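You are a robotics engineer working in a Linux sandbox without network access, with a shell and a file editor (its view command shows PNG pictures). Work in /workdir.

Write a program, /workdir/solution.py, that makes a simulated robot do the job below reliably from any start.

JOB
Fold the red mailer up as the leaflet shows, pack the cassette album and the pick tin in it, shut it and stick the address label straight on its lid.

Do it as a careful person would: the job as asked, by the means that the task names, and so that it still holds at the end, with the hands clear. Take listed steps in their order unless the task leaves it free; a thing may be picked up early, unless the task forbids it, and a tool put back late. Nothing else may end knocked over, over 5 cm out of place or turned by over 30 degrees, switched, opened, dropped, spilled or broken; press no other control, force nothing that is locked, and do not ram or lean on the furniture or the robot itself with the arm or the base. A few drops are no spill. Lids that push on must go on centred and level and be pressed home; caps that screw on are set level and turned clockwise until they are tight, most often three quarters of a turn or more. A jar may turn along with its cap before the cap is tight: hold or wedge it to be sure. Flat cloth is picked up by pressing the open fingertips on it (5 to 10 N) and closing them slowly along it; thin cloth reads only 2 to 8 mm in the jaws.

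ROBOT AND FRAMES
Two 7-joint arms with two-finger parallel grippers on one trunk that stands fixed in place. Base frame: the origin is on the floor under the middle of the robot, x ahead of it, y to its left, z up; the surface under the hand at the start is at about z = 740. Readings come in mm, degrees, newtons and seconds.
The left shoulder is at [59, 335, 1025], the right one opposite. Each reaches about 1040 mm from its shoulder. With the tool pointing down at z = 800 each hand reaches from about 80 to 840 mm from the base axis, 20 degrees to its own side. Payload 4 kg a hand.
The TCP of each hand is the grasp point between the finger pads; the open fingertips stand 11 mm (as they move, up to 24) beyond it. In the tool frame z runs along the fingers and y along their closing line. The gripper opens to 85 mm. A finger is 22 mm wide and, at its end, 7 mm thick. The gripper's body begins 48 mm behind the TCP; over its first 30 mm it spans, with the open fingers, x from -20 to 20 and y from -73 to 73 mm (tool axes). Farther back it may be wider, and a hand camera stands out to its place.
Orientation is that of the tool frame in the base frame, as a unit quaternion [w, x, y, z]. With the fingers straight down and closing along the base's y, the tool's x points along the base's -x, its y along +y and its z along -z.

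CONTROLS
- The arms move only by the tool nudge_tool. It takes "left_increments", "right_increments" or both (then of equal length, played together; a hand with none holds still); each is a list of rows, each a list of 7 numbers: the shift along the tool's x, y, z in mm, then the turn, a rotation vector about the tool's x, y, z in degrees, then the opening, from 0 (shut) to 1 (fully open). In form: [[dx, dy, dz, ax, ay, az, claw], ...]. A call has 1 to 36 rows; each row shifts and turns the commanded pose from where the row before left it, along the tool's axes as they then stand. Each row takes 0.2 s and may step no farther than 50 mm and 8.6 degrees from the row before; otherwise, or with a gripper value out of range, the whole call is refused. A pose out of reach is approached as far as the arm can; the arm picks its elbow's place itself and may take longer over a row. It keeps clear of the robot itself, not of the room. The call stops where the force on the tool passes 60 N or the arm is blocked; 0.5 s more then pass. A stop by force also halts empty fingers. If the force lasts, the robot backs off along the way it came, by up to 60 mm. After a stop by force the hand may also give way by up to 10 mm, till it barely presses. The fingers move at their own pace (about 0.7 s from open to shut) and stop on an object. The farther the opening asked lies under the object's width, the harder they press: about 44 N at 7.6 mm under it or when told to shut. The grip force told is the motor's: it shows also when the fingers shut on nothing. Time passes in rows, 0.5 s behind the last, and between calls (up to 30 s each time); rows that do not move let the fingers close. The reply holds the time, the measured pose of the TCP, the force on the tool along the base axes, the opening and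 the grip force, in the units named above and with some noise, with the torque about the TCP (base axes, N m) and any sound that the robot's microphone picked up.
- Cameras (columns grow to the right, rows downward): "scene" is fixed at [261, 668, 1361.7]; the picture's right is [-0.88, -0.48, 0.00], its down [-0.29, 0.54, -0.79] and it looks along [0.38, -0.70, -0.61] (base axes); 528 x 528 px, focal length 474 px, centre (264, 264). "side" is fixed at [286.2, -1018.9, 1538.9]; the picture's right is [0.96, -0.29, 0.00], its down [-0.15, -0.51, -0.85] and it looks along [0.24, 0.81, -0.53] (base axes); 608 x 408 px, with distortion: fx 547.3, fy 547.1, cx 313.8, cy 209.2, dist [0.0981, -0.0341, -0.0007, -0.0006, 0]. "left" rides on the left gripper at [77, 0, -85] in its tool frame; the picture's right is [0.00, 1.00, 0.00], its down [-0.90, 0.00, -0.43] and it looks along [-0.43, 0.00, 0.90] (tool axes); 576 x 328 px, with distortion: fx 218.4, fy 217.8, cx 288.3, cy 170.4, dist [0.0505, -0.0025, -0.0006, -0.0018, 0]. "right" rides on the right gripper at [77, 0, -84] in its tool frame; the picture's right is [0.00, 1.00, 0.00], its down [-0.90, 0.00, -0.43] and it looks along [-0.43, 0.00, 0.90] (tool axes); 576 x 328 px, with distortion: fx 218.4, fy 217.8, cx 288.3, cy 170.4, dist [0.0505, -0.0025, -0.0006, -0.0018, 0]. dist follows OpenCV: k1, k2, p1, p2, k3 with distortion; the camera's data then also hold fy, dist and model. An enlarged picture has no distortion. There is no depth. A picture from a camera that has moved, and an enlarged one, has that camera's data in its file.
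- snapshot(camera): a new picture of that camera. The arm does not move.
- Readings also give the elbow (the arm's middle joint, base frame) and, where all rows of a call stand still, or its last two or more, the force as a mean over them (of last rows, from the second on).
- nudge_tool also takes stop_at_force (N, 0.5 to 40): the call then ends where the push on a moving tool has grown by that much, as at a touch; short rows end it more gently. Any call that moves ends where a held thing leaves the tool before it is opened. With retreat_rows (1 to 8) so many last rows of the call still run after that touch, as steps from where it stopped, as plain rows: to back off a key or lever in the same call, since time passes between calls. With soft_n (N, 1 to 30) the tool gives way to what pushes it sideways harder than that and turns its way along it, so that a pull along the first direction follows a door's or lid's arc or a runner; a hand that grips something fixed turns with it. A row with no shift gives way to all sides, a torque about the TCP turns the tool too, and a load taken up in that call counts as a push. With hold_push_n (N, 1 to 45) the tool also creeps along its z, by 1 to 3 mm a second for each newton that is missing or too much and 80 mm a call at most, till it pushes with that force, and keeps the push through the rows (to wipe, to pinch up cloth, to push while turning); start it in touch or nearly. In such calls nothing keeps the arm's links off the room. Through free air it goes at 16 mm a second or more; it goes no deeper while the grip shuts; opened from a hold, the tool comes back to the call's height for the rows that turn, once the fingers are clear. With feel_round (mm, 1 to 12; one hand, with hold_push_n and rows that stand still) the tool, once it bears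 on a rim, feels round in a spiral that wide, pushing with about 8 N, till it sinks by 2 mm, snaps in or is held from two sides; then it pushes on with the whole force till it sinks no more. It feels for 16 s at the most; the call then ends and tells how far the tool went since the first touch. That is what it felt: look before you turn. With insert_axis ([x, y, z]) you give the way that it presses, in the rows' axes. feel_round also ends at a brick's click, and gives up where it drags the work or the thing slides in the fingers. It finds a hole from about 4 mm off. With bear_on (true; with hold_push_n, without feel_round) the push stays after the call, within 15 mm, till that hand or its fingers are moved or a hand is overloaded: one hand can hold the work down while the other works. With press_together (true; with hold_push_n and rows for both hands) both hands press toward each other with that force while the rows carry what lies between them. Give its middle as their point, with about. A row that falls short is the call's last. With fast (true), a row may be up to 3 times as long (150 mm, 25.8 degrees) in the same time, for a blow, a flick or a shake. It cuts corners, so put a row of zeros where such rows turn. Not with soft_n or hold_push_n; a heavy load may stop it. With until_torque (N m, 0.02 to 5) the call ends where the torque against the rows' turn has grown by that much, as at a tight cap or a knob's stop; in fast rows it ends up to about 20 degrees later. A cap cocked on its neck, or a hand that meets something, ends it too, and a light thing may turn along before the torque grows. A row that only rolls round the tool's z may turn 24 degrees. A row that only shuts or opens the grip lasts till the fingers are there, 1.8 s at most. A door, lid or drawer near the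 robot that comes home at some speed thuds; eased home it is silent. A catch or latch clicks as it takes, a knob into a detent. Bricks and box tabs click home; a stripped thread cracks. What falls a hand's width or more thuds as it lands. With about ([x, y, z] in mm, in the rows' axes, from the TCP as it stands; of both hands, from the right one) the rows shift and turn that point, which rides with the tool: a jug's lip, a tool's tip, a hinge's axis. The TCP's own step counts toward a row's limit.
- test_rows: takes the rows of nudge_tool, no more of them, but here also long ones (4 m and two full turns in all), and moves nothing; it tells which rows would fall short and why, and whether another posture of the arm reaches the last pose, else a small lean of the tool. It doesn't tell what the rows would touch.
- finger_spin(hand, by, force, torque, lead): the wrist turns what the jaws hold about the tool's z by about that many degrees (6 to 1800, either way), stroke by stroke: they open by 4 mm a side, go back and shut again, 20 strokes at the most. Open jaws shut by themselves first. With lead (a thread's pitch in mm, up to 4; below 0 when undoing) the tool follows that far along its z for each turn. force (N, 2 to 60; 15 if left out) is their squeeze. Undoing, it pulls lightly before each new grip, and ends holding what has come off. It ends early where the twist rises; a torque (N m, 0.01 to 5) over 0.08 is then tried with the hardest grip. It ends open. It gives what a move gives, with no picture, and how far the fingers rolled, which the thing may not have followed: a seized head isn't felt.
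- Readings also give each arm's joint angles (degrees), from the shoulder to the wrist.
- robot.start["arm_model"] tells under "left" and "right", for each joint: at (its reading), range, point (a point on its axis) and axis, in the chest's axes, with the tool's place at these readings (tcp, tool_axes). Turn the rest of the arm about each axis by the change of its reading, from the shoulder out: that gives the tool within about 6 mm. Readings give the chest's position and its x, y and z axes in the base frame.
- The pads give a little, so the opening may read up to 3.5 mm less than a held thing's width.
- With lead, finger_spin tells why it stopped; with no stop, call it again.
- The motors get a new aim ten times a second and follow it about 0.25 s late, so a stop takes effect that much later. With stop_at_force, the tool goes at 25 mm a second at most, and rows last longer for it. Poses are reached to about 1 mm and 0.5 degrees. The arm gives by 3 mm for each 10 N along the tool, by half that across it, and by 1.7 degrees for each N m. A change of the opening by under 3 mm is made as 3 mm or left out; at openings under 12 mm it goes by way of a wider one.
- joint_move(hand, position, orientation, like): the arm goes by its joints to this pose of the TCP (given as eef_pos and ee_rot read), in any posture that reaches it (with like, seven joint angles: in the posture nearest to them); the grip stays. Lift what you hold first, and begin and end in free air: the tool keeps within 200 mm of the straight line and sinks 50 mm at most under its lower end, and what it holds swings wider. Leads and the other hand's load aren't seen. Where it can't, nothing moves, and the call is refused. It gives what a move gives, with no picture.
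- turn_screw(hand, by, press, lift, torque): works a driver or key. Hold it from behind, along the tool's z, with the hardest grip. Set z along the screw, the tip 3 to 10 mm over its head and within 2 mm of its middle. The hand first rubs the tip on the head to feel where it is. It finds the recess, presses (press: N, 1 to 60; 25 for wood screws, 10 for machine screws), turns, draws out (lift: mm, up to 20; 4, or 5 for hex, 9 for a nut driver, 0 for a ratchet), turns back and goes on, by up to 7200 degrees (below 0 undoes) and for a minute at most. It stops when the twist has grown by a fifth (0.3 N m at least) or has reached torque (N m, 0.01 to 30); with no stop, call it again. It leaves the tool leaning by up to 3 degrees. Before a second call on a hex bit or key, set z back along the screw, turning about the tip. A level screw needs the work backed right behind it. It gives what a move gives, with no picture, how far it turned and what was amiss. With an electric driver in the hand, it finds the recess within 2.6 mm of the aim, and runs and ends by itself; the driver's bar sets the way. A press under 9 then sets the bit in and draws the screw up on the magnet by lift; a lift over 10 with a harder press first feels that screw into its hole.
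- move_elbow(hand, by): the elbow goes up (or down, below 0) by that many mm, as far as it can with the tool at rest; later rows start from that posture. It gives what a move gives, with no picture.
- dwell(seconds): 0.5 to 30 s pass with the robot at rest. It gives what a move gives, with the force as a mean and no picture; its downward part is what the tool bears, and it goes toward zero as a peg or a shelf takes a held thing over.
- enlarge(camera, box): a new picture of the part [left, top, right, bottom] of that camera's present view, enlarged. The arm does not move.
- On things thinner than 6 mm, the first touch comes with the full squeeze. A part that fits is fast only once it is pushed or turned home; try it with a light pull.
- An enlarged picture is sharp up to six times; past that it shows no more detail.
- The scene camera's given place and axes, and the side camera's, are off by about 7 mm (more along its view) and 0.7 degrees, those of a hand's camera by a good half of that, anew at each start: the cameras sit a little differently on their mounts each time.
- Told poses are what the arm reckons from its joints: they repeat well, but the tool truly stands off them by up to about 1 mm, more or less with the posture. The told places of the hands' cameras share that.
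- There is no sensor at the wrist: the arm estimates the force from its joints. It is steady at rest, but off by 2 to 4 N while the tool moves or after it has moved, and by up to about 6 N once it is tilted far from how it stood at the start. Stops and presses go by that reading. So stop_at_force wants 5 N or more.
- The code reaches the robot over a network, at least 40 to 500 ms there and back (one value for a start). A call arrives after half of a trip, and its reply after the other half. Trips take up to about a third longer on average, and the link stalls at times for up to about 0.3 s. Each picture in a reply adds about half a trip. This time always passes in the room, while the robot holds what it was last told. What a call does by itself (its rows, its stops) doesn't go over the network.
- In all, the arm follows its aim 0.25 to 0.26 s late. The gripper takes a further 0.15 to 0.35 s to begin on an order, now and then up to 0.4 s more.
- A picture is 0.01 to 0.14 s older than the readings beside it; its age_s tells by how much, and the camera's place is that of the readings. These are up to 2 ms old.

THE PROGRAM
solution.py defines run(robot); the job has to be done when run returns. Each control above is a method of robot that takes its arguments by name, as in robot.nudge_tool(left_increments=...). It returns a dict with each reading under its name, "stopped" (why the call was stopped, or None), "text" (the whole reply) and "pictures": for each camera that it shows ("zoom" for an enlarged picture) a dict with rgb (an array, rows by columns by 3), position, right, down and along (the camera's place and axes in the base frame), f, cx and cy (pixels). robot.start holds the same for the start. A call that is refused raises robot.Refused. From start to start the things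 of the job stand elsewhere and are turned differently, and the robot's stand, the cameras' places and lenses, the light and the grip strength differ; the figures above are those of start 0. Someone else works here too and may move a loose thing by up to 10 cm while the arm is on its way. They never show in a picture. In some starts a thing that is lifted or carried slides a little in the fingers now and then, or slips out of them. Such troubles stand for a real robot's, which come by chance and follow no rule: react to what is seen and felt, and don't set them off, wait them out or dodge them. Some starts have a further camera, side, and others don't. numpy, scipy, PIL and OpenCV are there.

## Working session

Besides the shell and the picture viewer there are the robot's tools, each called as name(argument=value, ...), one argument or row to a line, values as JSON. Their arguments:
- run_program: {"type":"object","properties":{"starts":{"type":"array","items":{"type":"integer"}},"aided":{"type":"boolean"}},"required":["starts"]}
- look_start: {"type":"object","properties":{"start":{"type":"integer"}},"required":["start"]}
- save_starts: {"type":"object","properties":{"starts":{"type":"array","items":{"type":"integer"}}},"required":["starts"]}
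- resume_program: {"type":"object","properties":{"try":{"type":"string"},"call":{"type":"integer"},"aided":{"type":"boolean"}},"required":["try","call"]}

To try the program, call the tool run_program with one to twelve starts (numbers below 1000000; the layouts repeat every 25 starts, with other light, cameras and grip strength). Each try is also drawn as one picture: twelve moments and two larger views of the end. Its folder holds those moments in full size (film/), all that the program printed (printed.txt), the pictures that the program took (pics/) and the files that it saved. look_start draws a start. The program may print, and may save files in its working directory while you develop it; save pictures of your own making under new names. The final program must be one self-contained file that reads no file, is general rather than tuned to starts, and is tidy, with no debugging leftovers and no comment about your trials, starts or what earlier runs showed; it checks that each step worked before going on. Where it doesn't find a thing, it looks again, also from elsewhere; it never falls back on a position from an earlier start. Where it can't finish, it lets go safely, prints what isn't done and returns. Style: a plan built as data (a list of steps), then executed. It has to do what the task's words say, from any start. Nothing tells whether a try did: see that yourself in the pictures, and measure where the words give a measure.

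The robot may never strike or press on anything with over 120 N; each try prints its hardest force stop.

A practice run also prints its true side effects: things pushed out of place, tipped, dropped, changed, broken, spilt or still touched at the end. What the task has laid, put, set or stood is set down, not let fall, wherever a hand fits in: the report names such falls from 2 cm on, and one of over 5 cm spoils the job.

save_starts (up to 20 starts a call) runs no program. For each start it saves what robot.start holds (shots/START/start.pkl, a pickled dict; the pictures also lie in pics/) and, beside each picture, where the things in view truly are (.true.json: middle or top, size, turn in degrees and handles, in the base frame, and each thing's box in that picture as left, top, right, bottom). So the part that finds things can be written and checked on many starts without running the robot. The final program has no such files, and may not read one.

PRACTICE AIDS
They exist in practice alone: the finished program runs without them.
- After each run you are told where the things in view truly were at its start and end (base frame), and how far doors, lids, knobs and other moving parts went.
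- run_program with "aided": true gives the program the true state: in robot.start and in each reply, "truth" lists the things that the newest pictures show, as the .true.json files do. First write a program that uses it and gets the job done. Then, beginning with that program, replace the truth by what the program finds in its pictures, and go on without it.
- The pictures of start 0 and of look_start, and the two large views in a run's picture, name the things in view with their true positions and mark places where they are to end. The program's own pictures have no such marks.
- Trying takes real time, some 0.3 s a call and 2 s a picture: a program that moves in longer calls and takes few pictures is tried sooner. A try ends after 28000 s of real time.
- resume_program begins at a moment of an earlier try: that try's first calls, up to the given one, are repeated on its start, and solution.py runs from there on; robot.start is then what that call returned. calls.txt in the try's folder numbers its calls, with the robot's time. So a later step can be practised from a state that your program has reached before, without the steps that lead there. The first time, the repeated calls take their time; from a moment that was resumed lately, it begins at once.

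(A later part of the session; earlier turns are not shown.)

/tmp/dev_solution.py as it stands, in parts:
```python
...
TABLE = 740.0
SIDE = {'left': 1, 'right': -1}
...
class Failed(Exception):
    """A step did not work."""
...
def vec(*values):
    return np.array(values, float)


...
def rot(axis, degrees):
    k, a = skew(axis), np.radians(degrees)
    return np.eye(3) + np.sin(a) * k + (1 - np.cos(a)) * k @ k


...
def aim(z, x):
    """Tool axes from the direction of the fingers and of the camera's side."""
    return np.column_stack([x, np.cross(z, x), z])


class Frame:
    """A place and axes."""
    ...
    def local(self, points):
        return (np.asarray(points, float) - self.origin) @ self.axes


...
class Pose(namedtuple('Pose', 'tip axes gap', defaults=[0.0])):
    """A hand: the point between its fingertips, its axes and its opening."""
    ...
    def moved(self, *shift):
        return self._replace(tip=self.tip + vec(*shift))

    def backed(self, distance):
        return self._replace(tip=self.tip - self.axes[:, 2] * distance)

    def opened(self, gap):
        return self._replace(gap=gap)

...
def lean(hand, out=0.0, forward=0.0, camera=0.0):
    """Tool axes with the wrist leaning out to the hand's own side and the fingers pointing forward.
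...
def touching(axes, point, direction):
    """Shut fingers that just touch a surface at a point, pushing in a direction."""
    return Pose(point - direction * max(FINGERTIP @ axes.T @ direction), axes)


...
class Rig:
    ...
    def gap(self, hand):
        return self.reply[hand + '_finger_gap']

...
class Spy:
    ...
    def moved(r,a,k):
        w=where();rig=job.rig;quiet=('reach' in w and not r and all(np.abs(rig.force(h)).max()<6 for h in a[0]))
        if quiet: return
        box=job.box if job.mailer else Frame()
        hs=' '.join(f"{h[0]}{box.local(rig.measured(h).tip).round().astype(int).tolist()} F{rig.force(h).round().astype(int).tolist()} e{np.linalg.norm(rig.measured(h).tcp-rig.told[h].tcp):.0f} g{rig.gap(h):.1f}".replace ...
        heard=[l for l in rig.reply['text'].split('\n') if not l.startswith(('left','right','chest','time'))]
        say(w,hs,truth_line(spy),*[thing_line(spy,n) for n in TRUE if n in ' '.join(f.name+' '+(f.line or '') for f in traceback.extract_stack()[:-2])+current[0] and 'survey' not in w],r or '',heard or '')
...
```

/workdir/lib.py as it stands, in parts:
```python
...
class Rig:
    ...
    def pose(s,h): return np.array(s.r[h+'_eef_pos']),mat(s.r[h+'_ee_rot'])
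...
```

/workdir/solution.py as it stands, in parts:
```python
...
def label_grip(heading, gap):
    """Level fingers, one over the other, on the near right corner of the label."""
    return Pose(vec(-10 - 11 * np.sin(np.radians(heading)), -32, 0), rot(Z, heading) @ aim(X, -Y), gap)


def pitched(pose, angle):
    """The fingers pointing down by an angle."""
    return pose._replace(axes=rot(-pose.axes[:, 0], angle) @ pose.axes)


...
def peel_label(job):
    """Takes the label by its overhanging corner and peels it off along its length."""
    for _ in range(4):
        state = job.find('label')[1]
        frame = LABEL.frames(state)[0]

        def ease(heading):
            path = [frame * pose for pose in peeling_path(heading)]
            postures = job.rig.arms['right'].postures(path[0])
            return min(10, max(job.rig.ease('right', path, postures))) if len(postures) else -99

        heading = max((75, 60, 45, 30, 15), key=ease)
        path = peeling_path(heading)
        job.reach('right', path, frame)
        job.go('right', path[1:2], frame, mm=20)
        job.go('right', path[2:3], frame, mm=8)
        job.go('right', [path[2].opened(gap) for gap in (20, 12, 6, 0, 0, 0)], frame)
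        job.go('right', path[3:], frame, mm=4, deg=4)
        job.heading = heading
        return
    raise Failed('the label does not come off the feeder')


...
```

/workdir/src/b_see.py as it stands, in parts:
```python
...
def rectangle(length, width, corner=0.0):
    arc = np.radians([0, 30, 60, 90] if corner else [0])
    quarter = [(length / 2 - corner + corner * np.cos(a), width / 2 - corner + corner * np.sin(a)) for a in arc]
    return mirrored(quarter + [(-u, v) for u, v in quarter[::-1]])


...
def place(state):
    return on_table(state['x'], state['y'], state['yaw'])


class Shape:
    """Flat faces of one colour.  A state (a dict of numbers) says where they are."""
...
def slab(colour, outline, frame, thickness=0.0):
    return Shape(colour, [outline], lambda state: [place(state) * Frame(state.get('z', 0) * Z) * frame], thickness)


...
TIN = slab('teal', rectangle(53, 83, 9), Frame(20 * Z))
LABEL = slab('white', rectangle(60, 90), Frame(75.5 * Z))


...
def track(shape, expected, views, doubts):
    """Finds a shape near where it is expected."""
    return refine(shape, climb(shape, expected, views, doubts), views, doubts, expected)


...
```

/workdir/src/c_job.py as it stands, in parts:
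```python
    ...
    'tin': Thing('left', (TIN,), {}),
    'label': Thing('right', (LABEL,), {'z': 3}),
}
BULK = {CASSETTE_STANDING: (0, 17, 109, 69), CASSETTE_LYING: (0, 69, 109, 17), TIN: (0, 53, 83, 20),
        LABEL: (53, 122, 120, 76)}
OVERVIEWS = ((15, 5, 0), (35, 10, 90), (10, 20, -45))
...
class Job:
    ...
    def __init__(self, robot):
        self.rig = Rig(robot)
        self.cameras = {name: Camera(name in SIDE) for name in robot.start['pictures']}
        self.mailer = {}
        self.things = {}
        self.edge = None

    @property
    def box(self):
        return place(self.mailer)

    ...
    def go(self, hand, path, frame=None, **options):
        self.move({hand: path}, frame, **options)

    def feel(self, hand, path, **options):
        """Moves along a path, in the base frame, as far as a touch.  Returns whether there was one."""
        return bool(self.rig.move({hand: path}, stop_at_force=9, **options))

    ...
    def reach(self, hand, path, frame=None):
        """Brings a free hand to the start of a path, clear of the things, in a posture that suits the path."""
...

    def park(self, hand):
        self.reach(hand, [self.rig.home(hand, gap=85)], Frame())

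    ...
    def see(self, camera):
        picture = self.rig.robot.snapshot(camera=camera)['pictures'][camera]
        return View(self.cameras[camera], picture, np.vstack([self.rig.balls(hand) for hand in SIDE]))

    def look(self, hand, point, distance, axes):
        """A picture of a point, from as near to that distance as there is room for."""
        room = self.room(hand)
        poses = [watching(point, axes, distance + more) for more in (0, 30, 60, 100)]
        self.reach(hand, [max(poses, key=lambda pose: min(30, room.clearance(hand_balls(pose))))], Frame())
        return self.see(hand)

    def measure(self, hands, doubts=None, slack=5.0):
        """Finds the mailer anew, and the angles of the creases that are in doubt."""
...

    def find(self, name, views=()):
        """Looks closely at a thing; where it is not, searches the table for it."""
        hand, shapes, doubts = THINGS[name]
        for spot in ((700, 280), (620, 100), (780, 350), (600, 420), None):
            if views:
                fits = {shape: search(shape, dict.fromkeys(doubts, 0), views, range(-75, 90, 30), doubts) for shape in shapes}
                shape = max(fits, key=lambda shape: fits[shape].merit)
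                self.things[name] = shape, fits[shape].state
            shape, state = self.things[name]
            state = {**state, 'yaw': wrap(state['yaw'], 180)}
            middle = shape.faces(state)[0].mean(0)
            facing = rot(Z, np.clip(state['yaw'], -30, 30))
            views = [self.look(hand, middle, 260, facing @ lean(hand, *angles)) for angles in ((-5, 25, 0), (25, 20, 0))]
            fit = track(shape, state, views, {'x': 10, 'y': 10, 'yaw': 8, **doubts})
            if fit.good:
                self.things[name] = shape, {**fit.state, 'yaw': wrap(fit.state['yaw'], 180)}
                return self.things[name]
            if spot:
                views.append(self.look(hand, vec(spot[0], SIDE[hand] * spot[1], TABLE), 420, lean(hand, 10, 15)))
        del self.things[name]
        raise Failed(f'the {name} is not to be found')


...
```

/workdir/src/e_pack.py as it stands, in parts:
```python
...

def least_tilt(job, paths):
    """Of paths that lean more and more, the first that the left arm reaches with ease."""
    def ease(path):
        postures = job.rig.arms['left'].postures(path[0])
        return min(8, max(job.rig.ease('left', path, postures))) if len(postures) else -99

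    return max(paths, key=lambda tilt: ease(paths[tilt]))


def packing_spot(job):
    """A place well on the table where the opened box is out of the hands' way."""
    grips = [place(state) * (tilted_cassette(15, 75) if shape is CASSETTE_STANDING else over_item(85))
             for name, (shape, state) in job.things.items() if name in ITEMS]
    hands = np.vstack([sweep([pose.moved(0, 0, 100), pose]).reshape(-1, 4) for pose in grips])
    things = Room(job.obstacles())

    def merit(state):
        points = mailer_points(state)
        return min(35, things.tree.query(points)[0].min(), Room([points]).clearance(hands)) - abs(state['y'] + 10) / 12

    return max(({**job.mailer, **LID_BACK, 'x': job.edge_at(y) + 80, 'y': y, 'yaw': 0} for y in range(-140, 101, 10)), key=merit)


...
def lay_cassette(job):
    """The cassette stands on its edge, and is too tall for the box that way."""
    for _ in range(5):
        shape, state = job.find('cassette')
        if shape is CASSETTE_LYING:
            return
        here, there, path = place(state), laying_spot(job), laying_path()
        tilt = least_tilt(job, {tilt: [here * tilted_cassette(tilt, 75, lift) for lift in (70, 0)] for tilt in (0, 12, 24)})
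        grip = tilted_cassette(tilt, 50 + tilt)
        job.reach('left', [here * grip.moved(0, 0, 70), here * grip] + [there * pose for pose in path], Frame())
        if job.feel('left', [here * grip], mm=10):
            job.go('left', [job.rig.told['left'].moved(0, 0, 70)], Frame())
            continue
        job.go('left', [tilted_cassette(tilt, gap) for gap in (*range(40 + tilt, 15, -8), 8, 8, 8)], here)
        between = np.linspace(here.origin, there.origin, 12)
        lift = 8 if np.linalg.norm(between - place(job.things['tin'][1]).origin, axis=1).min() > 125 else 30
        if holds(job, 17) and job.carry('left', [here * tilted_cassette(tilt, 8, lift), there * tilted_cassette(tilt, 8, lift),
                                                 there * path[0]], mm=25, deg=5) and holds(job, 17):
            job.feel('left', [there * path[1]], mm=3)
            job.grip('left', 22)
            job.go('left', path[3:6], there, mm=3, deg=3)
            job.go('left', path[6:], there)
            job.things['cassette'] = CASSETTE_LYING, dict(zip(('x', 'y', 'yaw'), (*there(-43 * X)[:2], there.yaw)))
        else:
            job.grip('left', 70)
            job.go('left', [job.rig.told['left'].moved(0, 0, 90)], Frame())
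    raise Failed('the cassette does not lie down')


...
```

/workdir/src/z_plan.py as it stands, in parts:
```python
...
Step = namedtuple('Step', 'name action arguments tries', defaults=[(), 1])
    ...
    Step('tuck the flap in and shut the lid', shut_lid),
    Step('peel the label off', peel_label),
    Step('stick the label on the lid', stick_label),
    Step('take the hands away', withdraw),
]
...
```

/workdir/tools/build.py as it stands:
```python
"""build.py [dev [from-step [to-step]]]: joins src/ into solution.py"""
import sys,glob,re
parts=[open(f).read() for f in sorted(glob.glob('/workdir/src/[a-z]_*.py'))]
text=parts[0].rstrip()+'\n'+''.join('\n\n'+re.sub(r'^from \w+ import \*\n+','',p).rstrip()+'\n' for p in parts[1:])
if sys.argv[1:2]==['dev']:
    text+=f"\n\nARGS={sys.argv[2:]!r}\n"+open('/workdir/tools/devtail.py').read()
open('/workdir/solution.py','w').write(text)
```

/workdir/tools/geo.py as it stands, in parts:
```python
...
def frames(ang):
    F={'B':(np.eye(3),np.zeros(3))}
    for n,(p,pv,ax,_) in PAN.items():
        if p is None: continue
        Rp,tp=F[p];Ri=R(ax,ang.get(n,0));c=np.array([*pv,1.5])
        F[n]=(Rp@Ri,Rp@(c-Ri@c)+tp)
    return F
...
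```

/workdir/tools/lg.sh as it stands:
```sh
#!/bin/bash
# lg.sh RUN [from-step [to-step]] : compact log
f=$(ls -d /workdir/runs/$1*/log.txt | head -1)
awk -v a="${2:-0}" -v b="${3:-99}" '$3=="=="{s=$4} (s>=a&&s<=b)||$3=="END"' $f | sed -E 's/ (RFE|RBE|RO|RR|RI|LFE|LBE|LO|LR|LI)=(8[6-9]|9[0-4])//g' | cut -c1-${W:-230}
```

```bash
cd /workdir; tools/lg.sh 075
```

```text
275 716s == 16 hold the lid upright
279 723s   FIT0 hold_lid:1448 MAILER x=563.4(+2.4) y=-12.1(-0.1) yaw=0.1(+0.1) BW=85.7(+1.8) L=-32.5(-1.5) m=0.91 n=537 0.1s
281 731s hold_lid:1453 r[115,-32,129] F[3,3,2] e1 g71.8 T(561,-12,0) BW=84 L=-31  
282 733s hold_lid:1454 r[116,-32,129] F[2,4,1] e0 g14.1 T(561,-12,0) BW=84 L=-31  
283 735s hold_lid:1455/grip:821 r[116,-32,129] F[2,4,1] e0 g3.0 T(562,-12,0) BW=84 L=-31  
284 740s hold_lid:1456 r[59,-33,149] F[3,2,3] e1 g3.0 T(562,-12,0) BW=84 L=5  
288 744s   FIT1 hold_lid:1458 MAILER x=562.9(+0.9) y=-12.8(-0.8) yaw=0.3(+0.3) BW=84.7(+0.8) L=4.6(-0.9) m=0.92 n=465 0.1s
289 747s == 17 fold the lid's left wing in
291 752s swing left [-24, 24, 7, 115, 110, -82, -40] 
293 761s fold_left_wing:1472/bend_wing:1464 l[29,64,105] F[1,6,1] e1 g0.0 T(562,-14,1) BW=84 L=5 LW=122  
295 764s fold_left_wing:1472/bend_wing:1466 l[24,125,115] F[1,3,-1] e1 g0.0 T(562,-12,0) BW=84 L=6 LW=66  
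296 768s fold_left_wing:1473 l[45,55,119] F[1,4,-1] e2 g34.6 T(562,-12,0) BW=84 L=6 LW=130  
297 771s fold_left_wing:1474 l[56,52,119] F[2,3,0] e1 g6.8 T(561,-12,1) BW=84 L=5 LW=172  
298 775s fold_left_wing:1477 r[59,-144,193] F[3,1,2] e0 g30.0 T(561,-13,1) FW=86 BW=84 L=5 LW=172  
299 776s == 18 fold the lid's right wing in
301 787s swing right [-51, 27, -27, 113, 119, -70, -47] 
303 796s fold_right_wing:1482/bend_wing:1464 r[36,-55,105] F[2,-2,0] e2 g0.0 T(561,-10,0) L=5 LW=172 RW=143  
305 804s fold_right_wing:1482/bend_wing:1466 r[25,-126,115] F[3,0,2] e1 g0.0 T(561,-13,1) L=5 LW=172 RW=84  
309 812s   FIT2 fold_right_wing:1483 MAILER x=561.9(+0.9) y=-11.5(+1.5) yaw=0.4(-0.6) BW=85.5(+1.5) L=3.4(-1.5) RW=93.4(+9.4) m=0.89 n=442 0.2s
310 814s == 19 tuck the flap in and shut the lid
312 830s swing right [-57, 55, -110, 93, 40, 90, 132] 
314 834s shut_lid:1491 r[87,0,179] F[2,0,1] e0 g0.0 T(561,-13,1) FW=86 BW=84 L=5 LW=172 RW=84  
315 838s shut_lid:1492 r[22,0,152] F[5,1,7] e6 g0.0 T(557,-13,-1) BW=84 L=6 TF=106 LW=172 RW=84  
316 842s shut_lid:1494 l[2,52,84] F[5,2,-1] e1 g6.5 r[-46,0,72] F[-2,-1,3] e1 g0.0 T(565,-11,3) FW=86 L=66 TF=107 LW=172 RW=88  
317 844s shut_lid:1494 l[-3,52,72] F[4,3,1] e2 g6.5 r[-49,0,52] F[-4,-1,1] e1 g0.0 T(566,-10,4) FW=86 L=77 TF=104 LW=172 RW=88  
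318 850s shut_lid:1496 r[-80,-30,110] F[0,-1,0] e1 g0.0 T(564,-11,4) FW=86 BW=84 L=77 TF=90 LW=172  
319 852s shut_lid:1497 r[-11,-11,103] F[1,1,-1] e1 g0.0 T(564,-11,4) FW=86 L=77 TF=90 LW=172 RW=88  
320 854s shut_lid:1498 r[-20,-11,86] F[2,2,3] e2 g0.0 T(564,-11,4) FW=86 L=78 TF=90 LW=172 RW=88  
321 856s shut_lid:1499 l[-5,52,72] F[0,2,7] e2 g11.0 T(564,-11,4) FW=86 L=78 TF=90 LW=168 RW=88  
322 859s shut_lid:1500 l[-18,100,74] F[2,1,-2] e1 g12.5 T(561,1,5) FW=86 L=77 TF=90 LW=103 RW=88  
323 862s shut_lid:1501 r[-27,-11,56] F[1,2,2] e1 g0.0 T(561,1,5) FW=86 L=96 TF=82 LW=103 RW=89  
324 864s shut_lid:1502 l[-34,200,105] F[1,1,0] e0 g12.5 T(561,1,5) FW=86 BW=84 L=96 TF=82 LW=103 RW=89  
326 892s shut_lid:1504 r[-24,-11,74] F[2,0,0] e1 g0.0 T(561,1,5) FW=86 BW=84 L=96 TF=82 LW=103 RW=89  
327 895s shut_lid:1505 r[0,-101,151] F[1,0,0] e2 g0.0 T(561,1,5) RW=89  
331 900s   FIT3 shut_lid:1507 MAILER x=562.6(+1.6) y=-0.5(-1.5) yaw=5.1(+0.1) BW=86.4(+2.4) L=95.1(-0.4) m=0.87 n=392 0.2s
332 903s == 20 peel the label off
336 908s   FIT4 peel_label:1539 LABEL x=732.5 y=-233.1 yaw=-25.3 z=0.7 m=1.00 n=148 label[732, -233, 816] y-25 t0 0.0s
338 919s swing right [-74, 56, -71, 127, -90, 27, 74] 
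340 924s peel_label:1550 r[79,-299,83] F[1,-1,2] e0 g30.4 T(561,1,5) FW=86 BW=84 L=96 TF=82 LW=103 label[732, -233, 816] y-25 t0  
341 926s peel_label:1551 r[114,-264,76] F[2,-1,2] e1 g30.4 T(561,1,5) FW=86 L=96 TF=82 LW=103 label[732, -233, 816] y-25 t0  
342 929s peel_label:1552 r[115,-264,78] F[2,-2,4] e3 g0.4 T(561,1,5) FW=86 L=96 TF=82 LW=103 label[732, -233, 817] y-25 t0  
344 938s peel_label:1553 r[137,-225,191] F[1,0,2] e1 g0.4 T(561,1,5) FW=86 BW=84 L=96 TF=82 LW=103 label[747, -198, 909] y-24 t37  
345 940s == 21 stick the label on the lid
349 945s   FIT5 stick_label:1574 MAILER x=562.1(+1.1) y=-1.3(-2.3) yaw=5.3(+0.3) BW=85.1(+1.1) L=95.4(-0.1) m=0.93 n=418 0.1s
351 950s stick_label:1576 r[-17,-29,100] F[3,0,2] e1 g0.4 T(561,1,5) FW=86 BW=84 L=96 TF=82 LW=103 RW=89 label[565, -1, 824] y7 t25  
354 956s stick_label:1579 r[-17,-30,71] F[3,0,3] e2 g0.4 T(561,1,5) FW=86 BW=84 L=95 TF=83 LW=103 RW=89 label[566, 1, 804] y5 t12  
355 958s stick_label:1580/dab:1570 l[4,36,64] F[0,0,-2] e1 g0.0 T(561,1,5) L=95 TF=83 LW=103 RW=89 label[566, 1, 804] y5 t12  
356 960s stick_label:1580/dab:1571 l[4,35,54] F[0,-2,3] e3 g0.0 T(561,1,5) L=97 TF=81 LW=103 RW=89 label[566, 1, 804] y5 t22  
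357 962s stick_label:1580/dab:1572 l[3,35,64] F[-1,-1,-3] e1 g0.0 T(561,1,5) L=97 TF=81 LW=103 RW=89 label[565, 1, 804] y5 t22  
358 963s stick_label:1581 r[-17,-30,68] F[3,0,2] e1 g0.4 T(561,1,5) L=97 TF=81 LW=103 RW=89 label[566, 1, 803] y5 t14  
359 964s stick_label:1582/dab:1570 l[3,14,64] F[0,-2,-1] e1 g0.0 T(561,1,5) FW=86 BW=84 L=97 TF=81 LW=103 RW=89 label[566, 1, 803] y5 t14  
360 966s stick_label:1582/dab:1571 l[4,13,54] F[-2,-1,1] e3 g0.0 T(561,1,5) FW=86 BW=84 L=97 TF=81 LW=103 RW=89 label[566, 1, 803] y5 t14  
361 968s stick_label:1582/dab:1572 l[4,13,64] F[0,1,-2] e1 g0.0 T(561,1,5) FW=86 BW=84 L=97 TF=81 LW=103 RW=89 label[566, 1, 803] y5 t14  
362 969s stick_label:1583 r[-16,-29,71] F[3,2,4] e3 g11.0 T(561,1,5) FW=86 BW=84 L=97 TF=81 LW=103 RW=89 label[566, 0, 803] y5 t15  
363 972s stick_label:1584 r[-25,-58,74] F[2,2,1] e2 g12.2 T(552,-28,7) L=97 TF=81 LW=103 RW=89 label[557, -27, 808] y8 t20  
364 974s stick_label:1585 r[-43,-125,127] F[4,2,3] e2 g12.2 T(540,-89,16) BW=84 L=90 TF=86 LW=103 RW=88 label[541, -104, 834] y23 t48  
365 976s stick_label:1587/dab:1570 l[4,-5,62] F[0,-1,-3] e1 g0.0 T(540,-89,16) BW=84 L=90 TF=86 LW=103 RW=88 label[542, -104, 834] y23 t48  
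366 978s stick_label:1587/dab:1571 l[4,-5,54] F[-1,0,6] e5 g0.0 T(540,-89,16) BW=84 L=95 LW=103 RW=89 label[542, -105, 833] y25 t52  
367 979s stick_label:1587/dab:1572 l[4,-5,62] F[-1,-2,-3] e1 g0.0 T(540,-89,16) BW=84 L=95 LW=103 RW=89 label[542, -105, 833] y25 t51  
368 982s stick_label:1587/dab:1570 l[3,-21,62] F[-1,-1,-4] e1 g0.0 T(540,-89,16) BW=84 L=95 LW=103 RW=89 label[542, -105, 833] y24 t51  
369 983s stick_label:1587/dab:1571 l[4,-21,54] F[-2,0,4] e5 g0.0 T(540,-89,16) BW=84 L=96 LW=103 RW=89 label[542, -105, 833] y24 t51  
370 985s stick_label:1587/dab:1572 l[4,-21,63] F[-1,-2,-2] e2 g0.0 T(540,-89,16) BW=84 L=96 LW=103 RW=89 label[542, -105, 833] y24 t51  
371 986s stick_label:1587/dab:1570 l[3,-38,63] F[0,0,-2] e1 g0.0 T(540,-89,16) BW=84 L=95 TF=82 LW=103 RW=89 label[542, -105, 833] y24 t51  
372 988s stick_label:1587/dab:1571 l[4,-39,54] F[-1,1,4] e5 g0.0 T(540,-89,16) BW=84 L=96 TF=82 LW=103 RW=89 label[542, -106, 833] y24 t51  
373 990s stick_label:1587/dab:1572 l[4,-38,62] F[0,-2,-2] e1 g0.0 T(540,-89,16) BW=84 L=96 TF=82 LW=103 RW=89 label[542, -106, 833] y24 t51  
374 991s stick_label:1588 l[4,-1,154] F[-2,-2,-2] e1 g0.0 T(540,-89,16) FW=86 BW=84 L=96 TF=82 LW=103 RW=89 label[543, -106, 833] y23 t51  
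376 1000s swing right [-60, 42, -97, 90, 29, 86, 144] 
381 1008s   FIT6 stick_label:1590 MAILER x=529.3(-10.7) y=-11.6(+77.4) yaw=9.6(-6.4) BW=87.7(+3.7) L=95.6(+0.1) m=0.27 n=449 0.2s
381 1008s   FIT7 stick_label:1590 MAILER x=540.7(+0.7) y=-90.9(-1.9) yaw=16.4(+0.4) BW=84.1(+0.1) L=95.5(-0.0) m=0.94 n=525 0.1s
382 1011s == 22 take the hands away
384 1018s swing left [44, 20, 72, 95, 148, -88, 32] 
387 1022s END all done T(540,-89,16) FW=86 BW=84 L=96 TF=82 LW=103 RW=89 cassette[530, -95, 751] y16 t90 tin[532, -91, 770] y16 t0 label[503, -257, 0] y-60 t180
```

View /workdir/runs/075_start8/film.png

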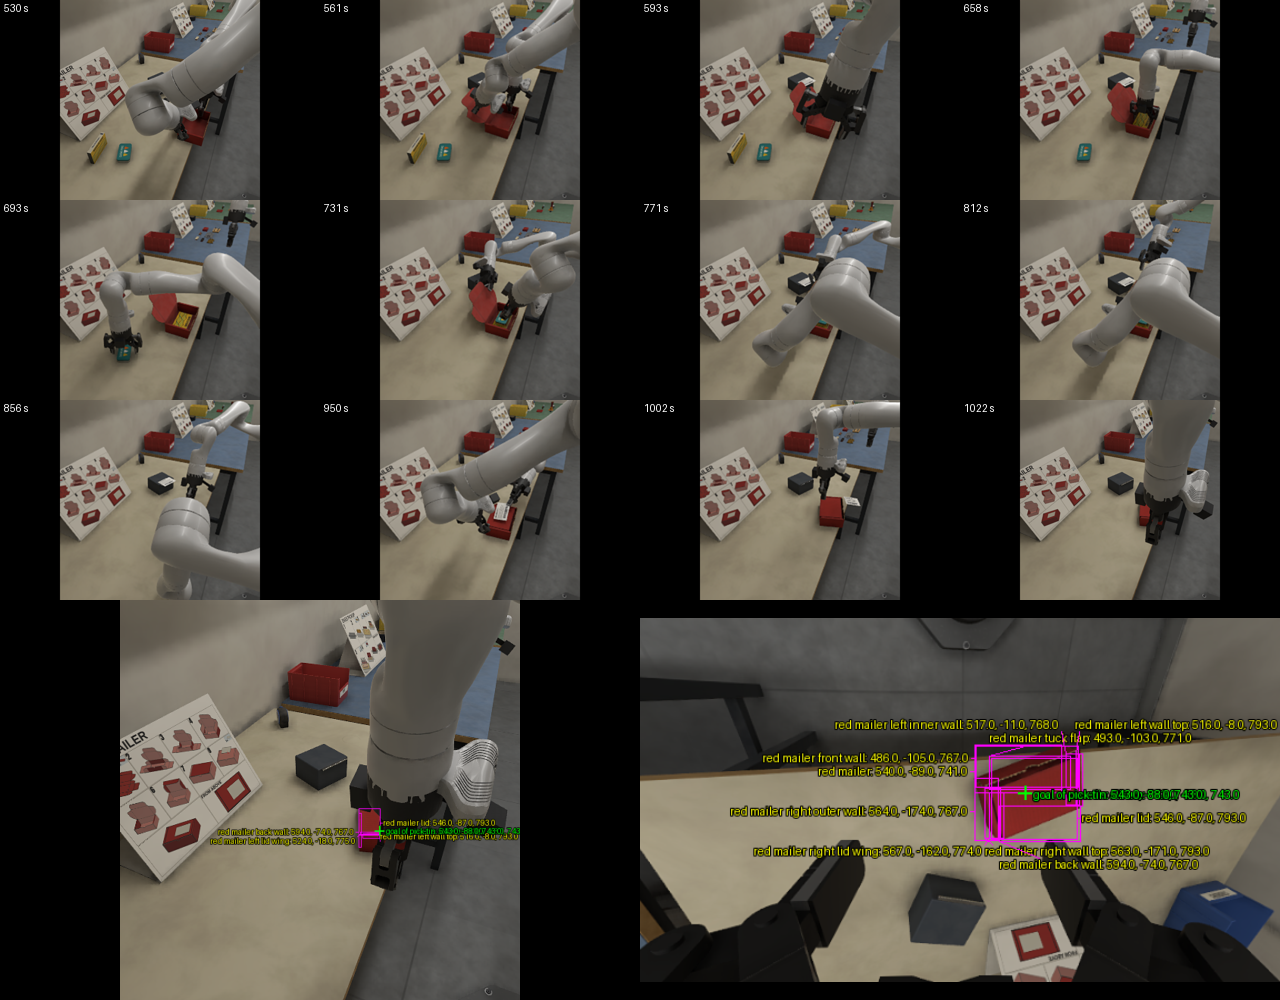

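```bash
cd /workdir; cut -c1-300 runs/065_start22/printed.txt | head -40; tail -45 runs/065_start22/solution.py
```

```text
   posture left 28 [-24, 73, -101, 87, 65, 78, 110]
over label [572.0, 1.0, 822.0] -87.0 24 [804.0, 841.0] feeder [779.0, -213.0, 777.0] gap 0.4 F [-1.7, -3.2, 3.8] T [-0.55, 0.2, -0.2] None
766  box[569, 2, 741] 4 0 | BW=86 FW=85 L=93 LFE=89 LIW=86 LLW=103 LWT=93 RBE=89 RFE=89 RIW=88 RLW=89 ROW=89 RWT=91 TF=85 | l[ -9.8  90.  190.1] F[-2.1  0.1  2. ] e0 r[-17.6 -29.6  97.4] F[-1.7 -3.2  3.8] e1  
8 label [573.0, 2.0, 809.0] -88.0 20 [794.0, 825.0] feeder [779.0, -213.0, 777.0] gap 0.4 F [-1.3, -2.6, 3.8] T [-0.34, 0.4, -0.23] None
768  box[569, 2, 741] 4 0 | BW=86 FW=85 L=93 LFE=89 LIW=86 LLW=103 LWT=93 RBE=89 RFE=89 RIW=88 RLW=89 ROW=89 RWT=91 TF=85 | l[ -9.8  90.  190.1] F[-2.2  0.1  2.1] e0 r[-17.9 -29.   80.8] F[-1.3 -2.6  3.8] e1  
1 label [573.0, 3.0, 805.0] -88.0 13 [794.0, 816.0] feeder [779.0, -213.0, 777.0] gap 0.4 F [-1.8, -2.7, 6.9] T [-0.47, 0.27, -0.25] None
770  box[569, 2, 741] 4 0 | BW=86 FW=85 L=93 LFE=89 LIW=86 LLW=103 LWT=93 RBE=89 RFE=89 RIW=88 RLW=89 ROW=89 RWT=91 TF=85 | l[ -9.8  90.  190.1] F[-2.3  0.4  2.1] e0 r[-17.6 -29.7  71.2] F[-1.8 -2.7  6.9] e2  
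dab label [573.0, 3.0, 804.0] -88.0 27 [790.0, 818.0] feeder [779.0, -213.0, 777.0] gap 0.4 F [-1.3, -0.9, 7.0] T [-0.54, 0.31, -0.47] None
774  box[569, 2, 741] 4 0 | BW=86 FW=85 L=97 LFE=89 LIW=86 LLW=103 LOW=89 LWT=93 RFE=90 RIW=88 RLW=89 ROW=90 RWT=91 TF=82 | l[ 2.7 34.8 52.2] F[ 0.  -1.3  9. ] e4 r[-17.5 -28.9  70.9] F[-1.3 -0.9  7. ] e2  
low label [573.0, 2.0, 802.0] -88.0 17 [790.0, 814.0] feeder [779.0, -213.0, 777.0] gap 0.4 F [-0.7, -0.8, 7.9] T [-0.66, 0.26, -0.44] None
776  box[569, 2, 741] 4 0 | BW=86 FW=85 L=97 LFE=89 LIW=86 LLW=103 LOW=89 LWT=93 RFE=89 RIW=88 RLW=89 ROW=89 RWT=91 TF=82 | l[ 2.6 34.8 52.1] F[ 0.  -1.4  8.5] e4 r[-17.3 -30.7  66.3] F[-0.7 -0.8  7.9] e2  
wipe label [573.0, 1.0, 802.0] -88.0 16 [790.0, 814.0] feeder [779.0, -213.0, 777.0] gap 0.4 F [-0.3, -2.1, 7.7] T [-0.67, 0.31, -0.44] None
779  box[569, 1, 741] 4 0 | BW=86 FW=85 L=97 LFE=89 LIW=86 LLW=103 LOW=89 LWT=93 RBE=89 RFE=89 RIW=88 RLW=89 ROW=89 RWT=91 TF=82 | l[ 4.8 13.2 52.5] F[-0.8  6.2  9.2] e6 r[-17.1 -31.6  66.2] F[-0.3 -2.1  7.7] e2  
open label [573.0, 2.0, 804.0] -88.0 9 [790.0, 818.0] feeder [779.0, -213.0, 777.0] gap 10.5 F [0.9, -1.1, 10.2] T [-0.45, 0.35, -0.29] None
781  box[569, 1, 741] 4 0 | BW=86 FW=85 L=97 LFE=89 LIW=86 LLW=103 LOW=89 LWT=93 RBE=89 RFE=89 RIW=88 RLW=89 ROW=89 RWT=91 TF=82 | l[ 4.8 12.7 52.3] F[-0.3  5.8  9. ] e5 r[-17.4 -29.2  70.1] F[ 0.9 -1.1 10.2] e5  
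back label [573.0, -1.0, 793.0] -88.0 5 [790.0, 796.0] feeder [779.0, -213.0, 777.0] gap 12.0 F [-1.9, -1.1, 2.7] T [-0.25, 0.14, -0.33] None
785  box[569, 1, 741] 4 0 | BW=86 FW=85 L=97 LFE=89 LIW=86 LLW=103 LOW=89 LWT=93 RBE=89 RFE=89 RIW=88 RLW=89 ROW=89 RWT=91 TF=82 | l[ 4.7 12.3 52.3] F[-0.6  5.4  9.1] e5 r[-26.8 -59.9  67. ] F[-1.9 -1.1  2.7] e2  
away label [573.0, -1.0, 793.0] -88.0 5 [790.0, 796.0] feeder [779.0, -213.0, 777.0] gap 12.0 F [-2.4, -1.3, 3.6] T [-0.55, 0.25, -0.34] None
787  box[569, 1, 741] 4 0 | BW=86 FW=85 L=97 LFE=89 LIW=86 LLW=103 LOW=89 LWT=93 RBE=89 RFE=89 RIW=88 RLW=89 ROW=89 RWT=91 TF=82 | l[ 4.7 12.2 52.3] F[-0.5  5.6  9.3] e5 r[ -44.1 -127.7  105.9] F[-2.4 -1.3  3.6] e1  
wipe label [576.0, -50.0, 792.0] -89.0 3 [790.0, 793.0] feeder [779.0, -213.0, 777.0] gap 12.0 F [-2.4, -1.3, 3.8] T [-0.57, 0.25, -0.34] None
792  box[569, 1, 741] 4 0 | BW=86 FW=85 L=97 LFE=89 LIW=86 LLW=103 LOW=89 LWT=93 RBE=89 RFE=89 RIW=88 RLW=89 ROW=89 RWT=91 TF=82 | l[  4.2 -38.8  52.2] F[0.4 3.2 8.5] e4 r[ -44.2 -127.7  106. ] F[-2.4 -1.3  3.8] e2  
end label [576.0, -50.0, 792.0] -89.0 2 [790.0, 794.0] feeder [779.0, -213.0, 777.0] gap 12.0 F [-2.6, -1.4, 3.3] T [-0.54, 0.16, -0.36] None
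794  box[572, -49, 741] 3 0 | FW=85 L=97 LFE=89 LIW=86 LLW=103 LOW=89 LWT=93 RBE=89 RFE=89 RIW=88 RLW=89 ROW=89 RWT=91 TF=82 | l[ -0.4   0.2 170.2] F[-0.4  1.3  2.2] e1 r[ -44.1 -127.7  105.9] F[-2.6 -1.4  3.3] e1  
import sys;sys.path[:0]=['/workdir','/workdir/tools']
from ex import *
def run(robot):
    g=Job(robot);cams(22);g.note(robot.snapshot(camera='left'));g.g['right']=0
    g.c=np.array([569,2,740.]);g.M=rot(Z,4);g.T.setdefault('red mailer',dict(centre=[569,2,741],yaw=-86,tilt=0))
    g.move(left=[([520,150,950],lean(-40,45),85)])
    beginw(g,'left',[g.P([-10,90,190],hand('left',25),85),g.P([3,36,48],hand('left',12),0)])
    stick(g)
```

```bash
cd /workdir; python3 - <<'E'
p='src/b_see.py';s=open(p).read()
s=s.replace('''LABEL = slab('white', rectangle(60, 90), Frame(75.5 * Z))
''','''LABEL_ON_FEEDER = slab('white', rectangle(60, 90), Frame(75.5 * Z))
LABEL = Shape('white', [rectangle(60, 90)], lambda state: [place(state) * Frame(state['z'] * Z, rot(X, -state['slope']))])
''')
open(p,'w').write(s)
p='src/c_job.py';s=open(p).read()
s=s.replace("(LABEL,), {'z': 3}","(LABEL_ON_FEEDER,), {'z': 3}").replace("        LABEL: (53","        LABEL_ON_FEEDER: (53")
s=s.replace("        self.edge = None\n","        self.edge = None\n        self.label_heading = None\n")
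open(p,'w').write(s)
E
cat > src/g_label.py <<'E'
from f_shut import *


# ---------------------------------------------------------------------------------------------
# The label.  Its frame has y along its long side; the edge at -x hangs over the feeder.
# ---------------------------------------------------------------------------------------------

LID_MIDDLE = vec(4, 0, 54)
PEEL = ((0, 4, 18), (2, 10, 28), (6, 20, 35), (13, 35, 35), (22, 52, 35), (33, 70, 35), (45, 95, 35), (45, 115, 30))


def label_grip(heading, gap):
    """Level fingers, one over the other, on the near right corner of the label."""
    return Pose(vec(-10 - 11 * np.sin(np.radians(heading)), -32, 0), rot(Z, heading) @ aim(X, -Y), gap)


def pitched(pose, angle):
    """The fingers pointing down by an angle."""
    return pose._replace(axes=rot(-pose.axes[:, 0], angle) @ pose.axes)


def peeling_path(heading):
    grip = label_grip(heading, 30).moved(0, 0, -1)
    way_in = [pitched(pose, 8) for pose in (grip.backed(50).moved(0, 0, 120), grip.backed(50).moved(0, 0, 8), grip)]
    return way_in + [Frame(grip.tip + [0, y, z], rot(X, 8 - tilt)) * pitched(Pose(vec(0, 0, 0), grip.axes), 8) for y, z, tilt in PEEL]


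def has_label(job):
    return 0.15 < job.rig.gap('right') < 2


def peel_label(job):
    """Takes the label by its overhanging corner and peels it off along its length."""
    shape, state = job.find('label')
    frame = shape.frames(state)[0]
    paths = {heading: [frame * pose for pose in peeling_path(heading)] for heading in (75, 60, 45, 30, 15)}
    job.label_heading = job.easiest('right', paths)
    path = paths[job.label_heading]
    job.reach('right', path, Frame())
    if not job.is_still_there('right', shape, state):
        raise Failed('the label has been moved')
    if not job.feel('right', path[1:3], mm=10):
        job.go('right', [path[2].opened(gap) for gap in (20, 12, 6, 0, 0, 0)], Frame())
    if not has_label(job):
        job.go('right', path[2::-1], Frame(), mm=10)
        raise Failed('the label is not in the fingers')
    job.go('right', path[3:], Frame(), mm=4, deg=4)
    if not has_label(job):
        raise Failed('the label does not come off the feeder')


def see_label(job, height, slope):
    """Looks at the label over the middle of the lid.  Returns its frame, made level, in the mailer's."""
    middle = job.box(LID_MIDDLE + height * Z)
    views = [job.look('left', middle, 240, job.box.axes @ lean('left', *angles)) for angles in ((35, 0, 45), (25, 25, 0))]
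    expected = {'x': middle[0], 'y': middle[1], 'yaw': job.box.yaw, 'z': middle[2] - TABLE, 'slope': slope}
    fit = track(LABEL, expected, views, {'x': 8, 'y': 8, 'yaw': 8, 'z': 4, 'slope': 5})
    if not fit.good:
        raise Failed('the label is not seen over the lid')
    return Frame(job.box.local(place(fit.state).origin), rot(Z, fit.state['yaw'] - job.box.yaw))


def on_lid(hand, u, v, height, out=20):
    return touching(lean(hand, out), LID_MIDDLE + [u, v, height], -Z)


def stick_label(job):
    """Lays the label's far end on the lid.  The left hand holds it down while the right one comes off the glue."""
    grip = label_grip(job.label_heading, 0)

    def lowered(slope, height, tilt, gap=0.0, back=0.0):
        end = Frame(LID_MIDDLE + [0, 45, height], rot(X, -slope))
        return Pose(end(grip.backed(back).tip - [0, 45, 0]), rot(X, -tilt) @ grip.axes, gap)

    job.measure(['left'], {'back': 2, 'lid': 3})
    job.reach('right', [lowered(15, 70, 15), lowered(8.5, 0, 24)])
    job.go('right', [lowered(15, 25, 15)], mm=8)
    seen = see_label(job, 28, 24)
    back = rot(Z, -seen.yaw)
    aimed = job.box * Frame(LID_MIDDLE * [1, 1, 0] - back @ seen.origin, back)
    job.reach('left', [on_lid('left', 0, 60, 70), on_lid('left', 0, 14, 0)])
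    job.go('right', [lowered(15, 25, 15), lowered(15, 6, 15), lowered(12, -1, 20)], aimed, mm=3)
    job.go('left', [on_lid('left', 0, 36, 14)], mm=15)
    job.go('left', [on_lid('left', 0, 36, -8)], mm=3)
    job.go('right', [lowered(9.5, 0, 24)], aimed, mm=3)
    job.go('left', [on_lid('left', 0, 12, -9)], mm=3)
    job.go('right', [lowered(10.5, 0, 24, 12)] * 4, aimed)
    job.go('right', [lowered(10.5, 0, 24, 12, back) for back in (8, 16, 30, 45)], aimed, mm=3)
    job.go('right', [lowered(10.5, 40, 24, 12, 110)], aimed, mm=15)
    job.go('left', [on_lid('left', 0, 12, 8)], mm=5)
    job.go('left', [on_lid('left', 0, 60, 70)])


def smooth_label(job):
    """Strokes the label down, lane by lane, while the right hand keeps the box from sliding."""
    job.measure(['left'], {'back': 2, 'lid': 3})
    hold = on_lid('right', -5, -82, 0, 40)
    job.reach('right', [hold.backed(70), hold])
    job.go('right', [hold.moved(0, 0, 8)], mm=15)
    job.go('right', [hold.moved(0, 0, -9)], mm=3)
    job.reach('left', [on_lid('left', 0, 40, 50), on_lid('left', 0, -42, 0)])
    for u in (0, -20, 20):
        job.go('left', [on_lid('left', u, 40, 8)], mm=15)
        job.go('left', [on_lid('left', u, 40, -6), on_lid('left', u, -44, -6), on_lid('left', u, -42, 8)], mm=4)
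    job.go('left', [on_lid('left', 0, 40, 70)])
    job.go('right', [hold.moved(0, 0, 8)], mm=4)
    job.go('right', [hold.backed(100)])
    job.measure(SIDE, {'back': 2, 'lid': 3})
    seen = see_label(job, 0, 0)
    if np.abs(seen.origin - LID_MIDDLE)[:2].max() > 12 or abs(seen.yaw) > 6:
        raise Failed('the label is not straight on the lid')


def withdraw(job):
    for hand in SIDE:
        job.park(hand)
E
python3 - <<'E'
p='/workdir/src/c_job.py';s=open(p).read()
s=s.replace('''    def park(self, hand):
''','''    def easiest(self, hand, paths):
        """Of some paths in the base frame, the key of the first one that an arm follows with ease."""
        def ease(key):
            postures = self.rig.arms[hand].postures(paths[key][0])
            return min(9, max(self.rig.ease(hand, paths[key], postures))) if len(postures) else -99

        return max(paths, key=ease)

    def park(self, hand):
''')
s=s.replace('''    def find(self, name, views=()):
''','''    def is_still_there(self, hand, shape, state):
        """A last look at a thing, from where the hand is."""
        fit = track(shape, state, [self.see(hand)], {'x': 2, 'y': 2, 'yaw': 1})
        return fit.good and all(abs(fit.state[key] - state[key]) < 4 for key in ('x', 'y', 'yaw'))

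    def find(self, name, views=()):
''')
open(p,'w').write(s)
p='/workdir/src/e_pack.py';s=open(p).read()
a=s.index("def least_tilt");b=s.index("def packing_spot")
s=s[:a]+s[b:]
s=s.replace("least_tilt(job, {","job.easiest('left', {")
open(p,'w').write(s)
p='/workdir/src/z_plan.py';s=open(p).read()
s=s.replace("peel_label),","peel_label, tries=4),").replace("    Step('take the hands","    Step('smooth the label down', smooth_label),\n    Step('take the hands")
open(p,'w').write(s)
E
python3 tools/build.py dev from=075; grep "== 20" runs/075_start8/log.txt
```

```text
332 903s == 20 peel the label off
```

resume_program(
  try="075_start8",
  call=332,
  aided=true,
)

```text
start 8: the program ran to its end; ended at 962 s after 24 calls; force stops 0; side effects: order label is still touched; picture: runs/076_start8/film.png
truly, at the start (base frame, mm): red mailer middle [601.0, 23.0, 741.0], turned -89.0 degrees; cassette album middle [824.0, 297.0, 774.0], turned -81.0 degrees; red mailer inside top [605.0, 23.0, 743.0], turned -89.0 degrees; pick tin middle [722.0, 261.0, 750.0], turned -66.0 degrees; address label middle [732.0, -233.0, 816.0], turned -115.0 degrees; red mailer right inner wall middle [604.0, -148.0, 741.0], turned to 0.0 degrees (shut 90.0, open 0.0); red mailer right front ear middle [525.0, -87.0, 741.0], turned to -0.0 degrees (shut 90.0, open 0.0); red mailer right wall top middle [603.0, -120.0, 741.0], turned to 0.0 degrees (shut 90.0, open 0.0); red mailer right outer wall middle [603.0, -91.0, 741.0], turned to -0.0 degrees (shut 90.0, open 0.0); red mailer right back ear middle [681.0, -85.0, 741.0], turned to 0.0 degrees (shut 90.0, open 0.0); red mailer front wall middle [522.0, 22.0, 741.0], turned to 0.0 degrees (shut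 90.0, open 0.0); red mailer left front ear middle [522.0, 130.0, 741.0], turned to -0.0 degrees (shut 90.0, open 0.0); red mailer left inner wall middle [599.0, 194.0, 741.0], turned to 0.0 degrees (shut 90.0, open 0.0); red mailer left wall top middle [599.0, 166.0, 741.0], turned to 0.0 degrees (shut 90.0, open 0.0); red mailer left outer wall middle [600.0, 137.0, 741.0], turned to -0.0 degrees (shut 90.0, open 0.0); label feeder middle [780.0, -256.0, 777.0], turned -115.0 degrees
truly, at the end (base frame, mm): red mailer middle [561.0, 1.0, 741.0], turned -85.0 degrees; cassette album middle [553.0, -2.0, 751.0], turned -85.0 degrees; pick tin middle [556.0, 0.0, 770.0], turned -85.0 degrees; address label middle [565.0, -1.0, 825.0], turned -84.0 degrees; red mailer right wall top middle [568.0, -84.0, 793.0], turned to 88.6 degrees (shut 90.0, open 0.0); red mailer right lid wing middle [573.0, -76.0, 774.0], turned to 88.6 degrees (shut 90.0, open 0.0); red mailer lid middle [567.0, 1.0, 793.0], turned to 95.5 degrees (shut 90.0, open 0.0); red mailer right front ear middle [536.0, -87.0, 767.0], turned to 89.4 degrees (shut 90.0, open 0.0); red mailer right inner wall middle [568.0, -80.0, 768.0], turned to 90.6 degrees (shut 90.0, open 0.0); red mailer right outer wall middle [568.0, -88.0, 767.0], turned to 89.4 degrees (shut 90.0, open 0.0); red mailer tuck flap middle [512.0, -4.0, 771.0], turned to 82.5 degrees (shut 90.0, open 0.0); red mailer right back ear middle [601.0, -81.0, 768.0], turned to 89.4 degrees (shut 90.0, open 0.0); red mailer front wall middle [505.0, -4.0, 767.0], turned to 86.4 degrees (shut 90.0, open 0.0); red mailer back wall middle [617.0, 6.0, 767.0], turned to 84.0 degrees (shut 90.0, open 0.0); red mailer left lid wing middle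 [560.0, 74.0, 775.0], turned to 103.4 degrees (shut 90.0, open 0.0); red mailer left wall top middle [553.0, 86.0, 793.0], turned to 89.7 degrees (shut 90.0, open 0.0)
truly, parts that move: red mailer right inner wall turns from 90 (shut) to 0 (open) degrees: 0 at the start, 0 to 90.6 on the way, 90.6 at the end; red mailer right front ear turns from 90 (shut) to 0 (open) degrees: -0 at the start, -0 to 89.4 on the way, 89.4 at the end; red mailer right wall top turns from 90 (shut) to 0 (open) degrees: 0 at the start, 0 to 88.6 on the way, 88.6 at the end; red mailer right outer wall turns from 90 (shut) to 0 (open) degrees: -0 at the start, -0 to 89.4 on the way, 89.4 at the end; red mailer right back ear turns from 90 (shut) to 0 (open) degrees: 0 at the start, 0 to 89.4 on the way, 89.4 at the end; red mailer front wall turns from 90 (shut) to 0 (open) degrees: 0 at the start, 0 to 86.4 on the way, 86.4 at the end; red mailer left front ear turns from 90 (shut) to 0 (open) degrees: -0 at the start, -0 to 89.4 on the way, 89.4 at the end; red mailer left inner wall turns from 90 (shut) to 0 (open) degrees: 0 at the start, 0 to 89.4 on the way, 89.4 at the end
CRASH rt(k)}={f.state[k]:.1f}"+(f'({f.state[k]-t[k]:+.1f})' if k in t else '') for k in doubts),f'm={f.match:.2f} n={f.count}',*[thing_line(spy,n) for n in TRUE if n.upper() in name],f'{time.time()-t0:.1f}s');return f
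                                                                                                       ~~~~~^^^
  File "solution.py", line 1700, in short
    def short(k): return {'front':'FW','back':'BW','lid':'L','flap':'TF'}[k] if ' ' not in k else ''.join(w[0] for w in k.split()).upper()
                         ~~~~~~~~~~~~~~~~~~~~~~~~~~~~~~~~~~~~~~~~~~~~~~~~^^^
KeyError: 'slope'
 961s real 53s
```

```bash
cd /workdir; tools/lg.sh 076 | sed -E 's/ (TF|LW|RW|FW|BW)=[0-9]+//g'
```

```text
333 904s == 20 peel the label off
337 910s   FIT0 peel_label:1548 LABEL_ON_FEEDER x=732.4 y=-233.1 yaw=-25.2 z=0.5 m=1.00 n=148 label[732, -233, 816] y-25 t0 0.0s
339 921s swing right [-74, 56, -71, 127, -91, 26, 74] 
341 924s   FIT1 peel_label:1554 LABEL_ON_FEEDER x=735.5 y=-231.7 yaw=-25.1 m=0.88 n=74 label[732, -233, 816] y-25 t0 0.0s
342 932s peel_label:1556/feel:816 r[114,-264,75] F[1,-1,3] e1 g30.4 T(561,1,5) L=96 label[732, -233, 816] y-25 t0  
343 934s peel_label:1557 r[114,-264,78] F[0,0,4] e3 g0.4 T(561,1,5) L=96 label[732, -233, 817] y-25 t0  
345 944s peel_label:1561 r[137,-225,190] F[1,-2,2] e0 g0.4 T(561,1,5) L=96 label[748, -199, 909] y-24 t37  
346 945s == 21 stick the label on the lid
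350 950s   FIT2 stick_label:1589 MAILER x=561.9(+0.9) y=-1.2(-2.2) yaw=5.3(+0.3).3(+1.3) L=95.4(-0.1) m=0.92 n=411 0.1s
352 956s stick_label:1591 r[-17,-29,100] F[4,2,2] e1 g0.4 T(561,1,5) L=96 label[565, -1, 824] y7 t25  
356 961s END CRASH rt(k)}={f.state[k]:.1f}"+(f'({f.state[k]-t[k]:+.1f})' if k in t else '') for k in doubts),f'm={f.match:.2f} n={f.count}',*[thing_line(spy,n) for n in TRUE if n.upper() in name],f'{time.time()-t0:.1f}s');return f
                                                                                                       ~~~~~^^^
  File "solution.py", line 1700, in short
    def short(k): return {'front':'FW','back':'BW','lid':'L','flap':'TF'}[k] if ' ' not in k else ''.join(w[0] for w in k.split()).upper()
                         ~~~~~~~~~~~~~~~~~~~~~~~~~~~~~~~~~~~~~~~~~~~~~~~~^^^
KeyError: 'slope'
 T(561,1,5) L=96 cassette[553, -2, 751] y5 t90 tin[556, 0, 770] y5 t0 label[565, -1, 825] y6 t24
```

```bash
cd /workdir; sed -i "s/'flap':'TF'}\[k\]/'flap':'TF'}.get(k,k)/" tools/devtail.py; sed -i "s/abs(fit.state\[key\] - state\[key\]) < 4 for/abs(fit.state[key] - state[key]) < 7 for/" src/c_job.py; python3 tools/build.py dev from=076
```

```text
(no output)
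```

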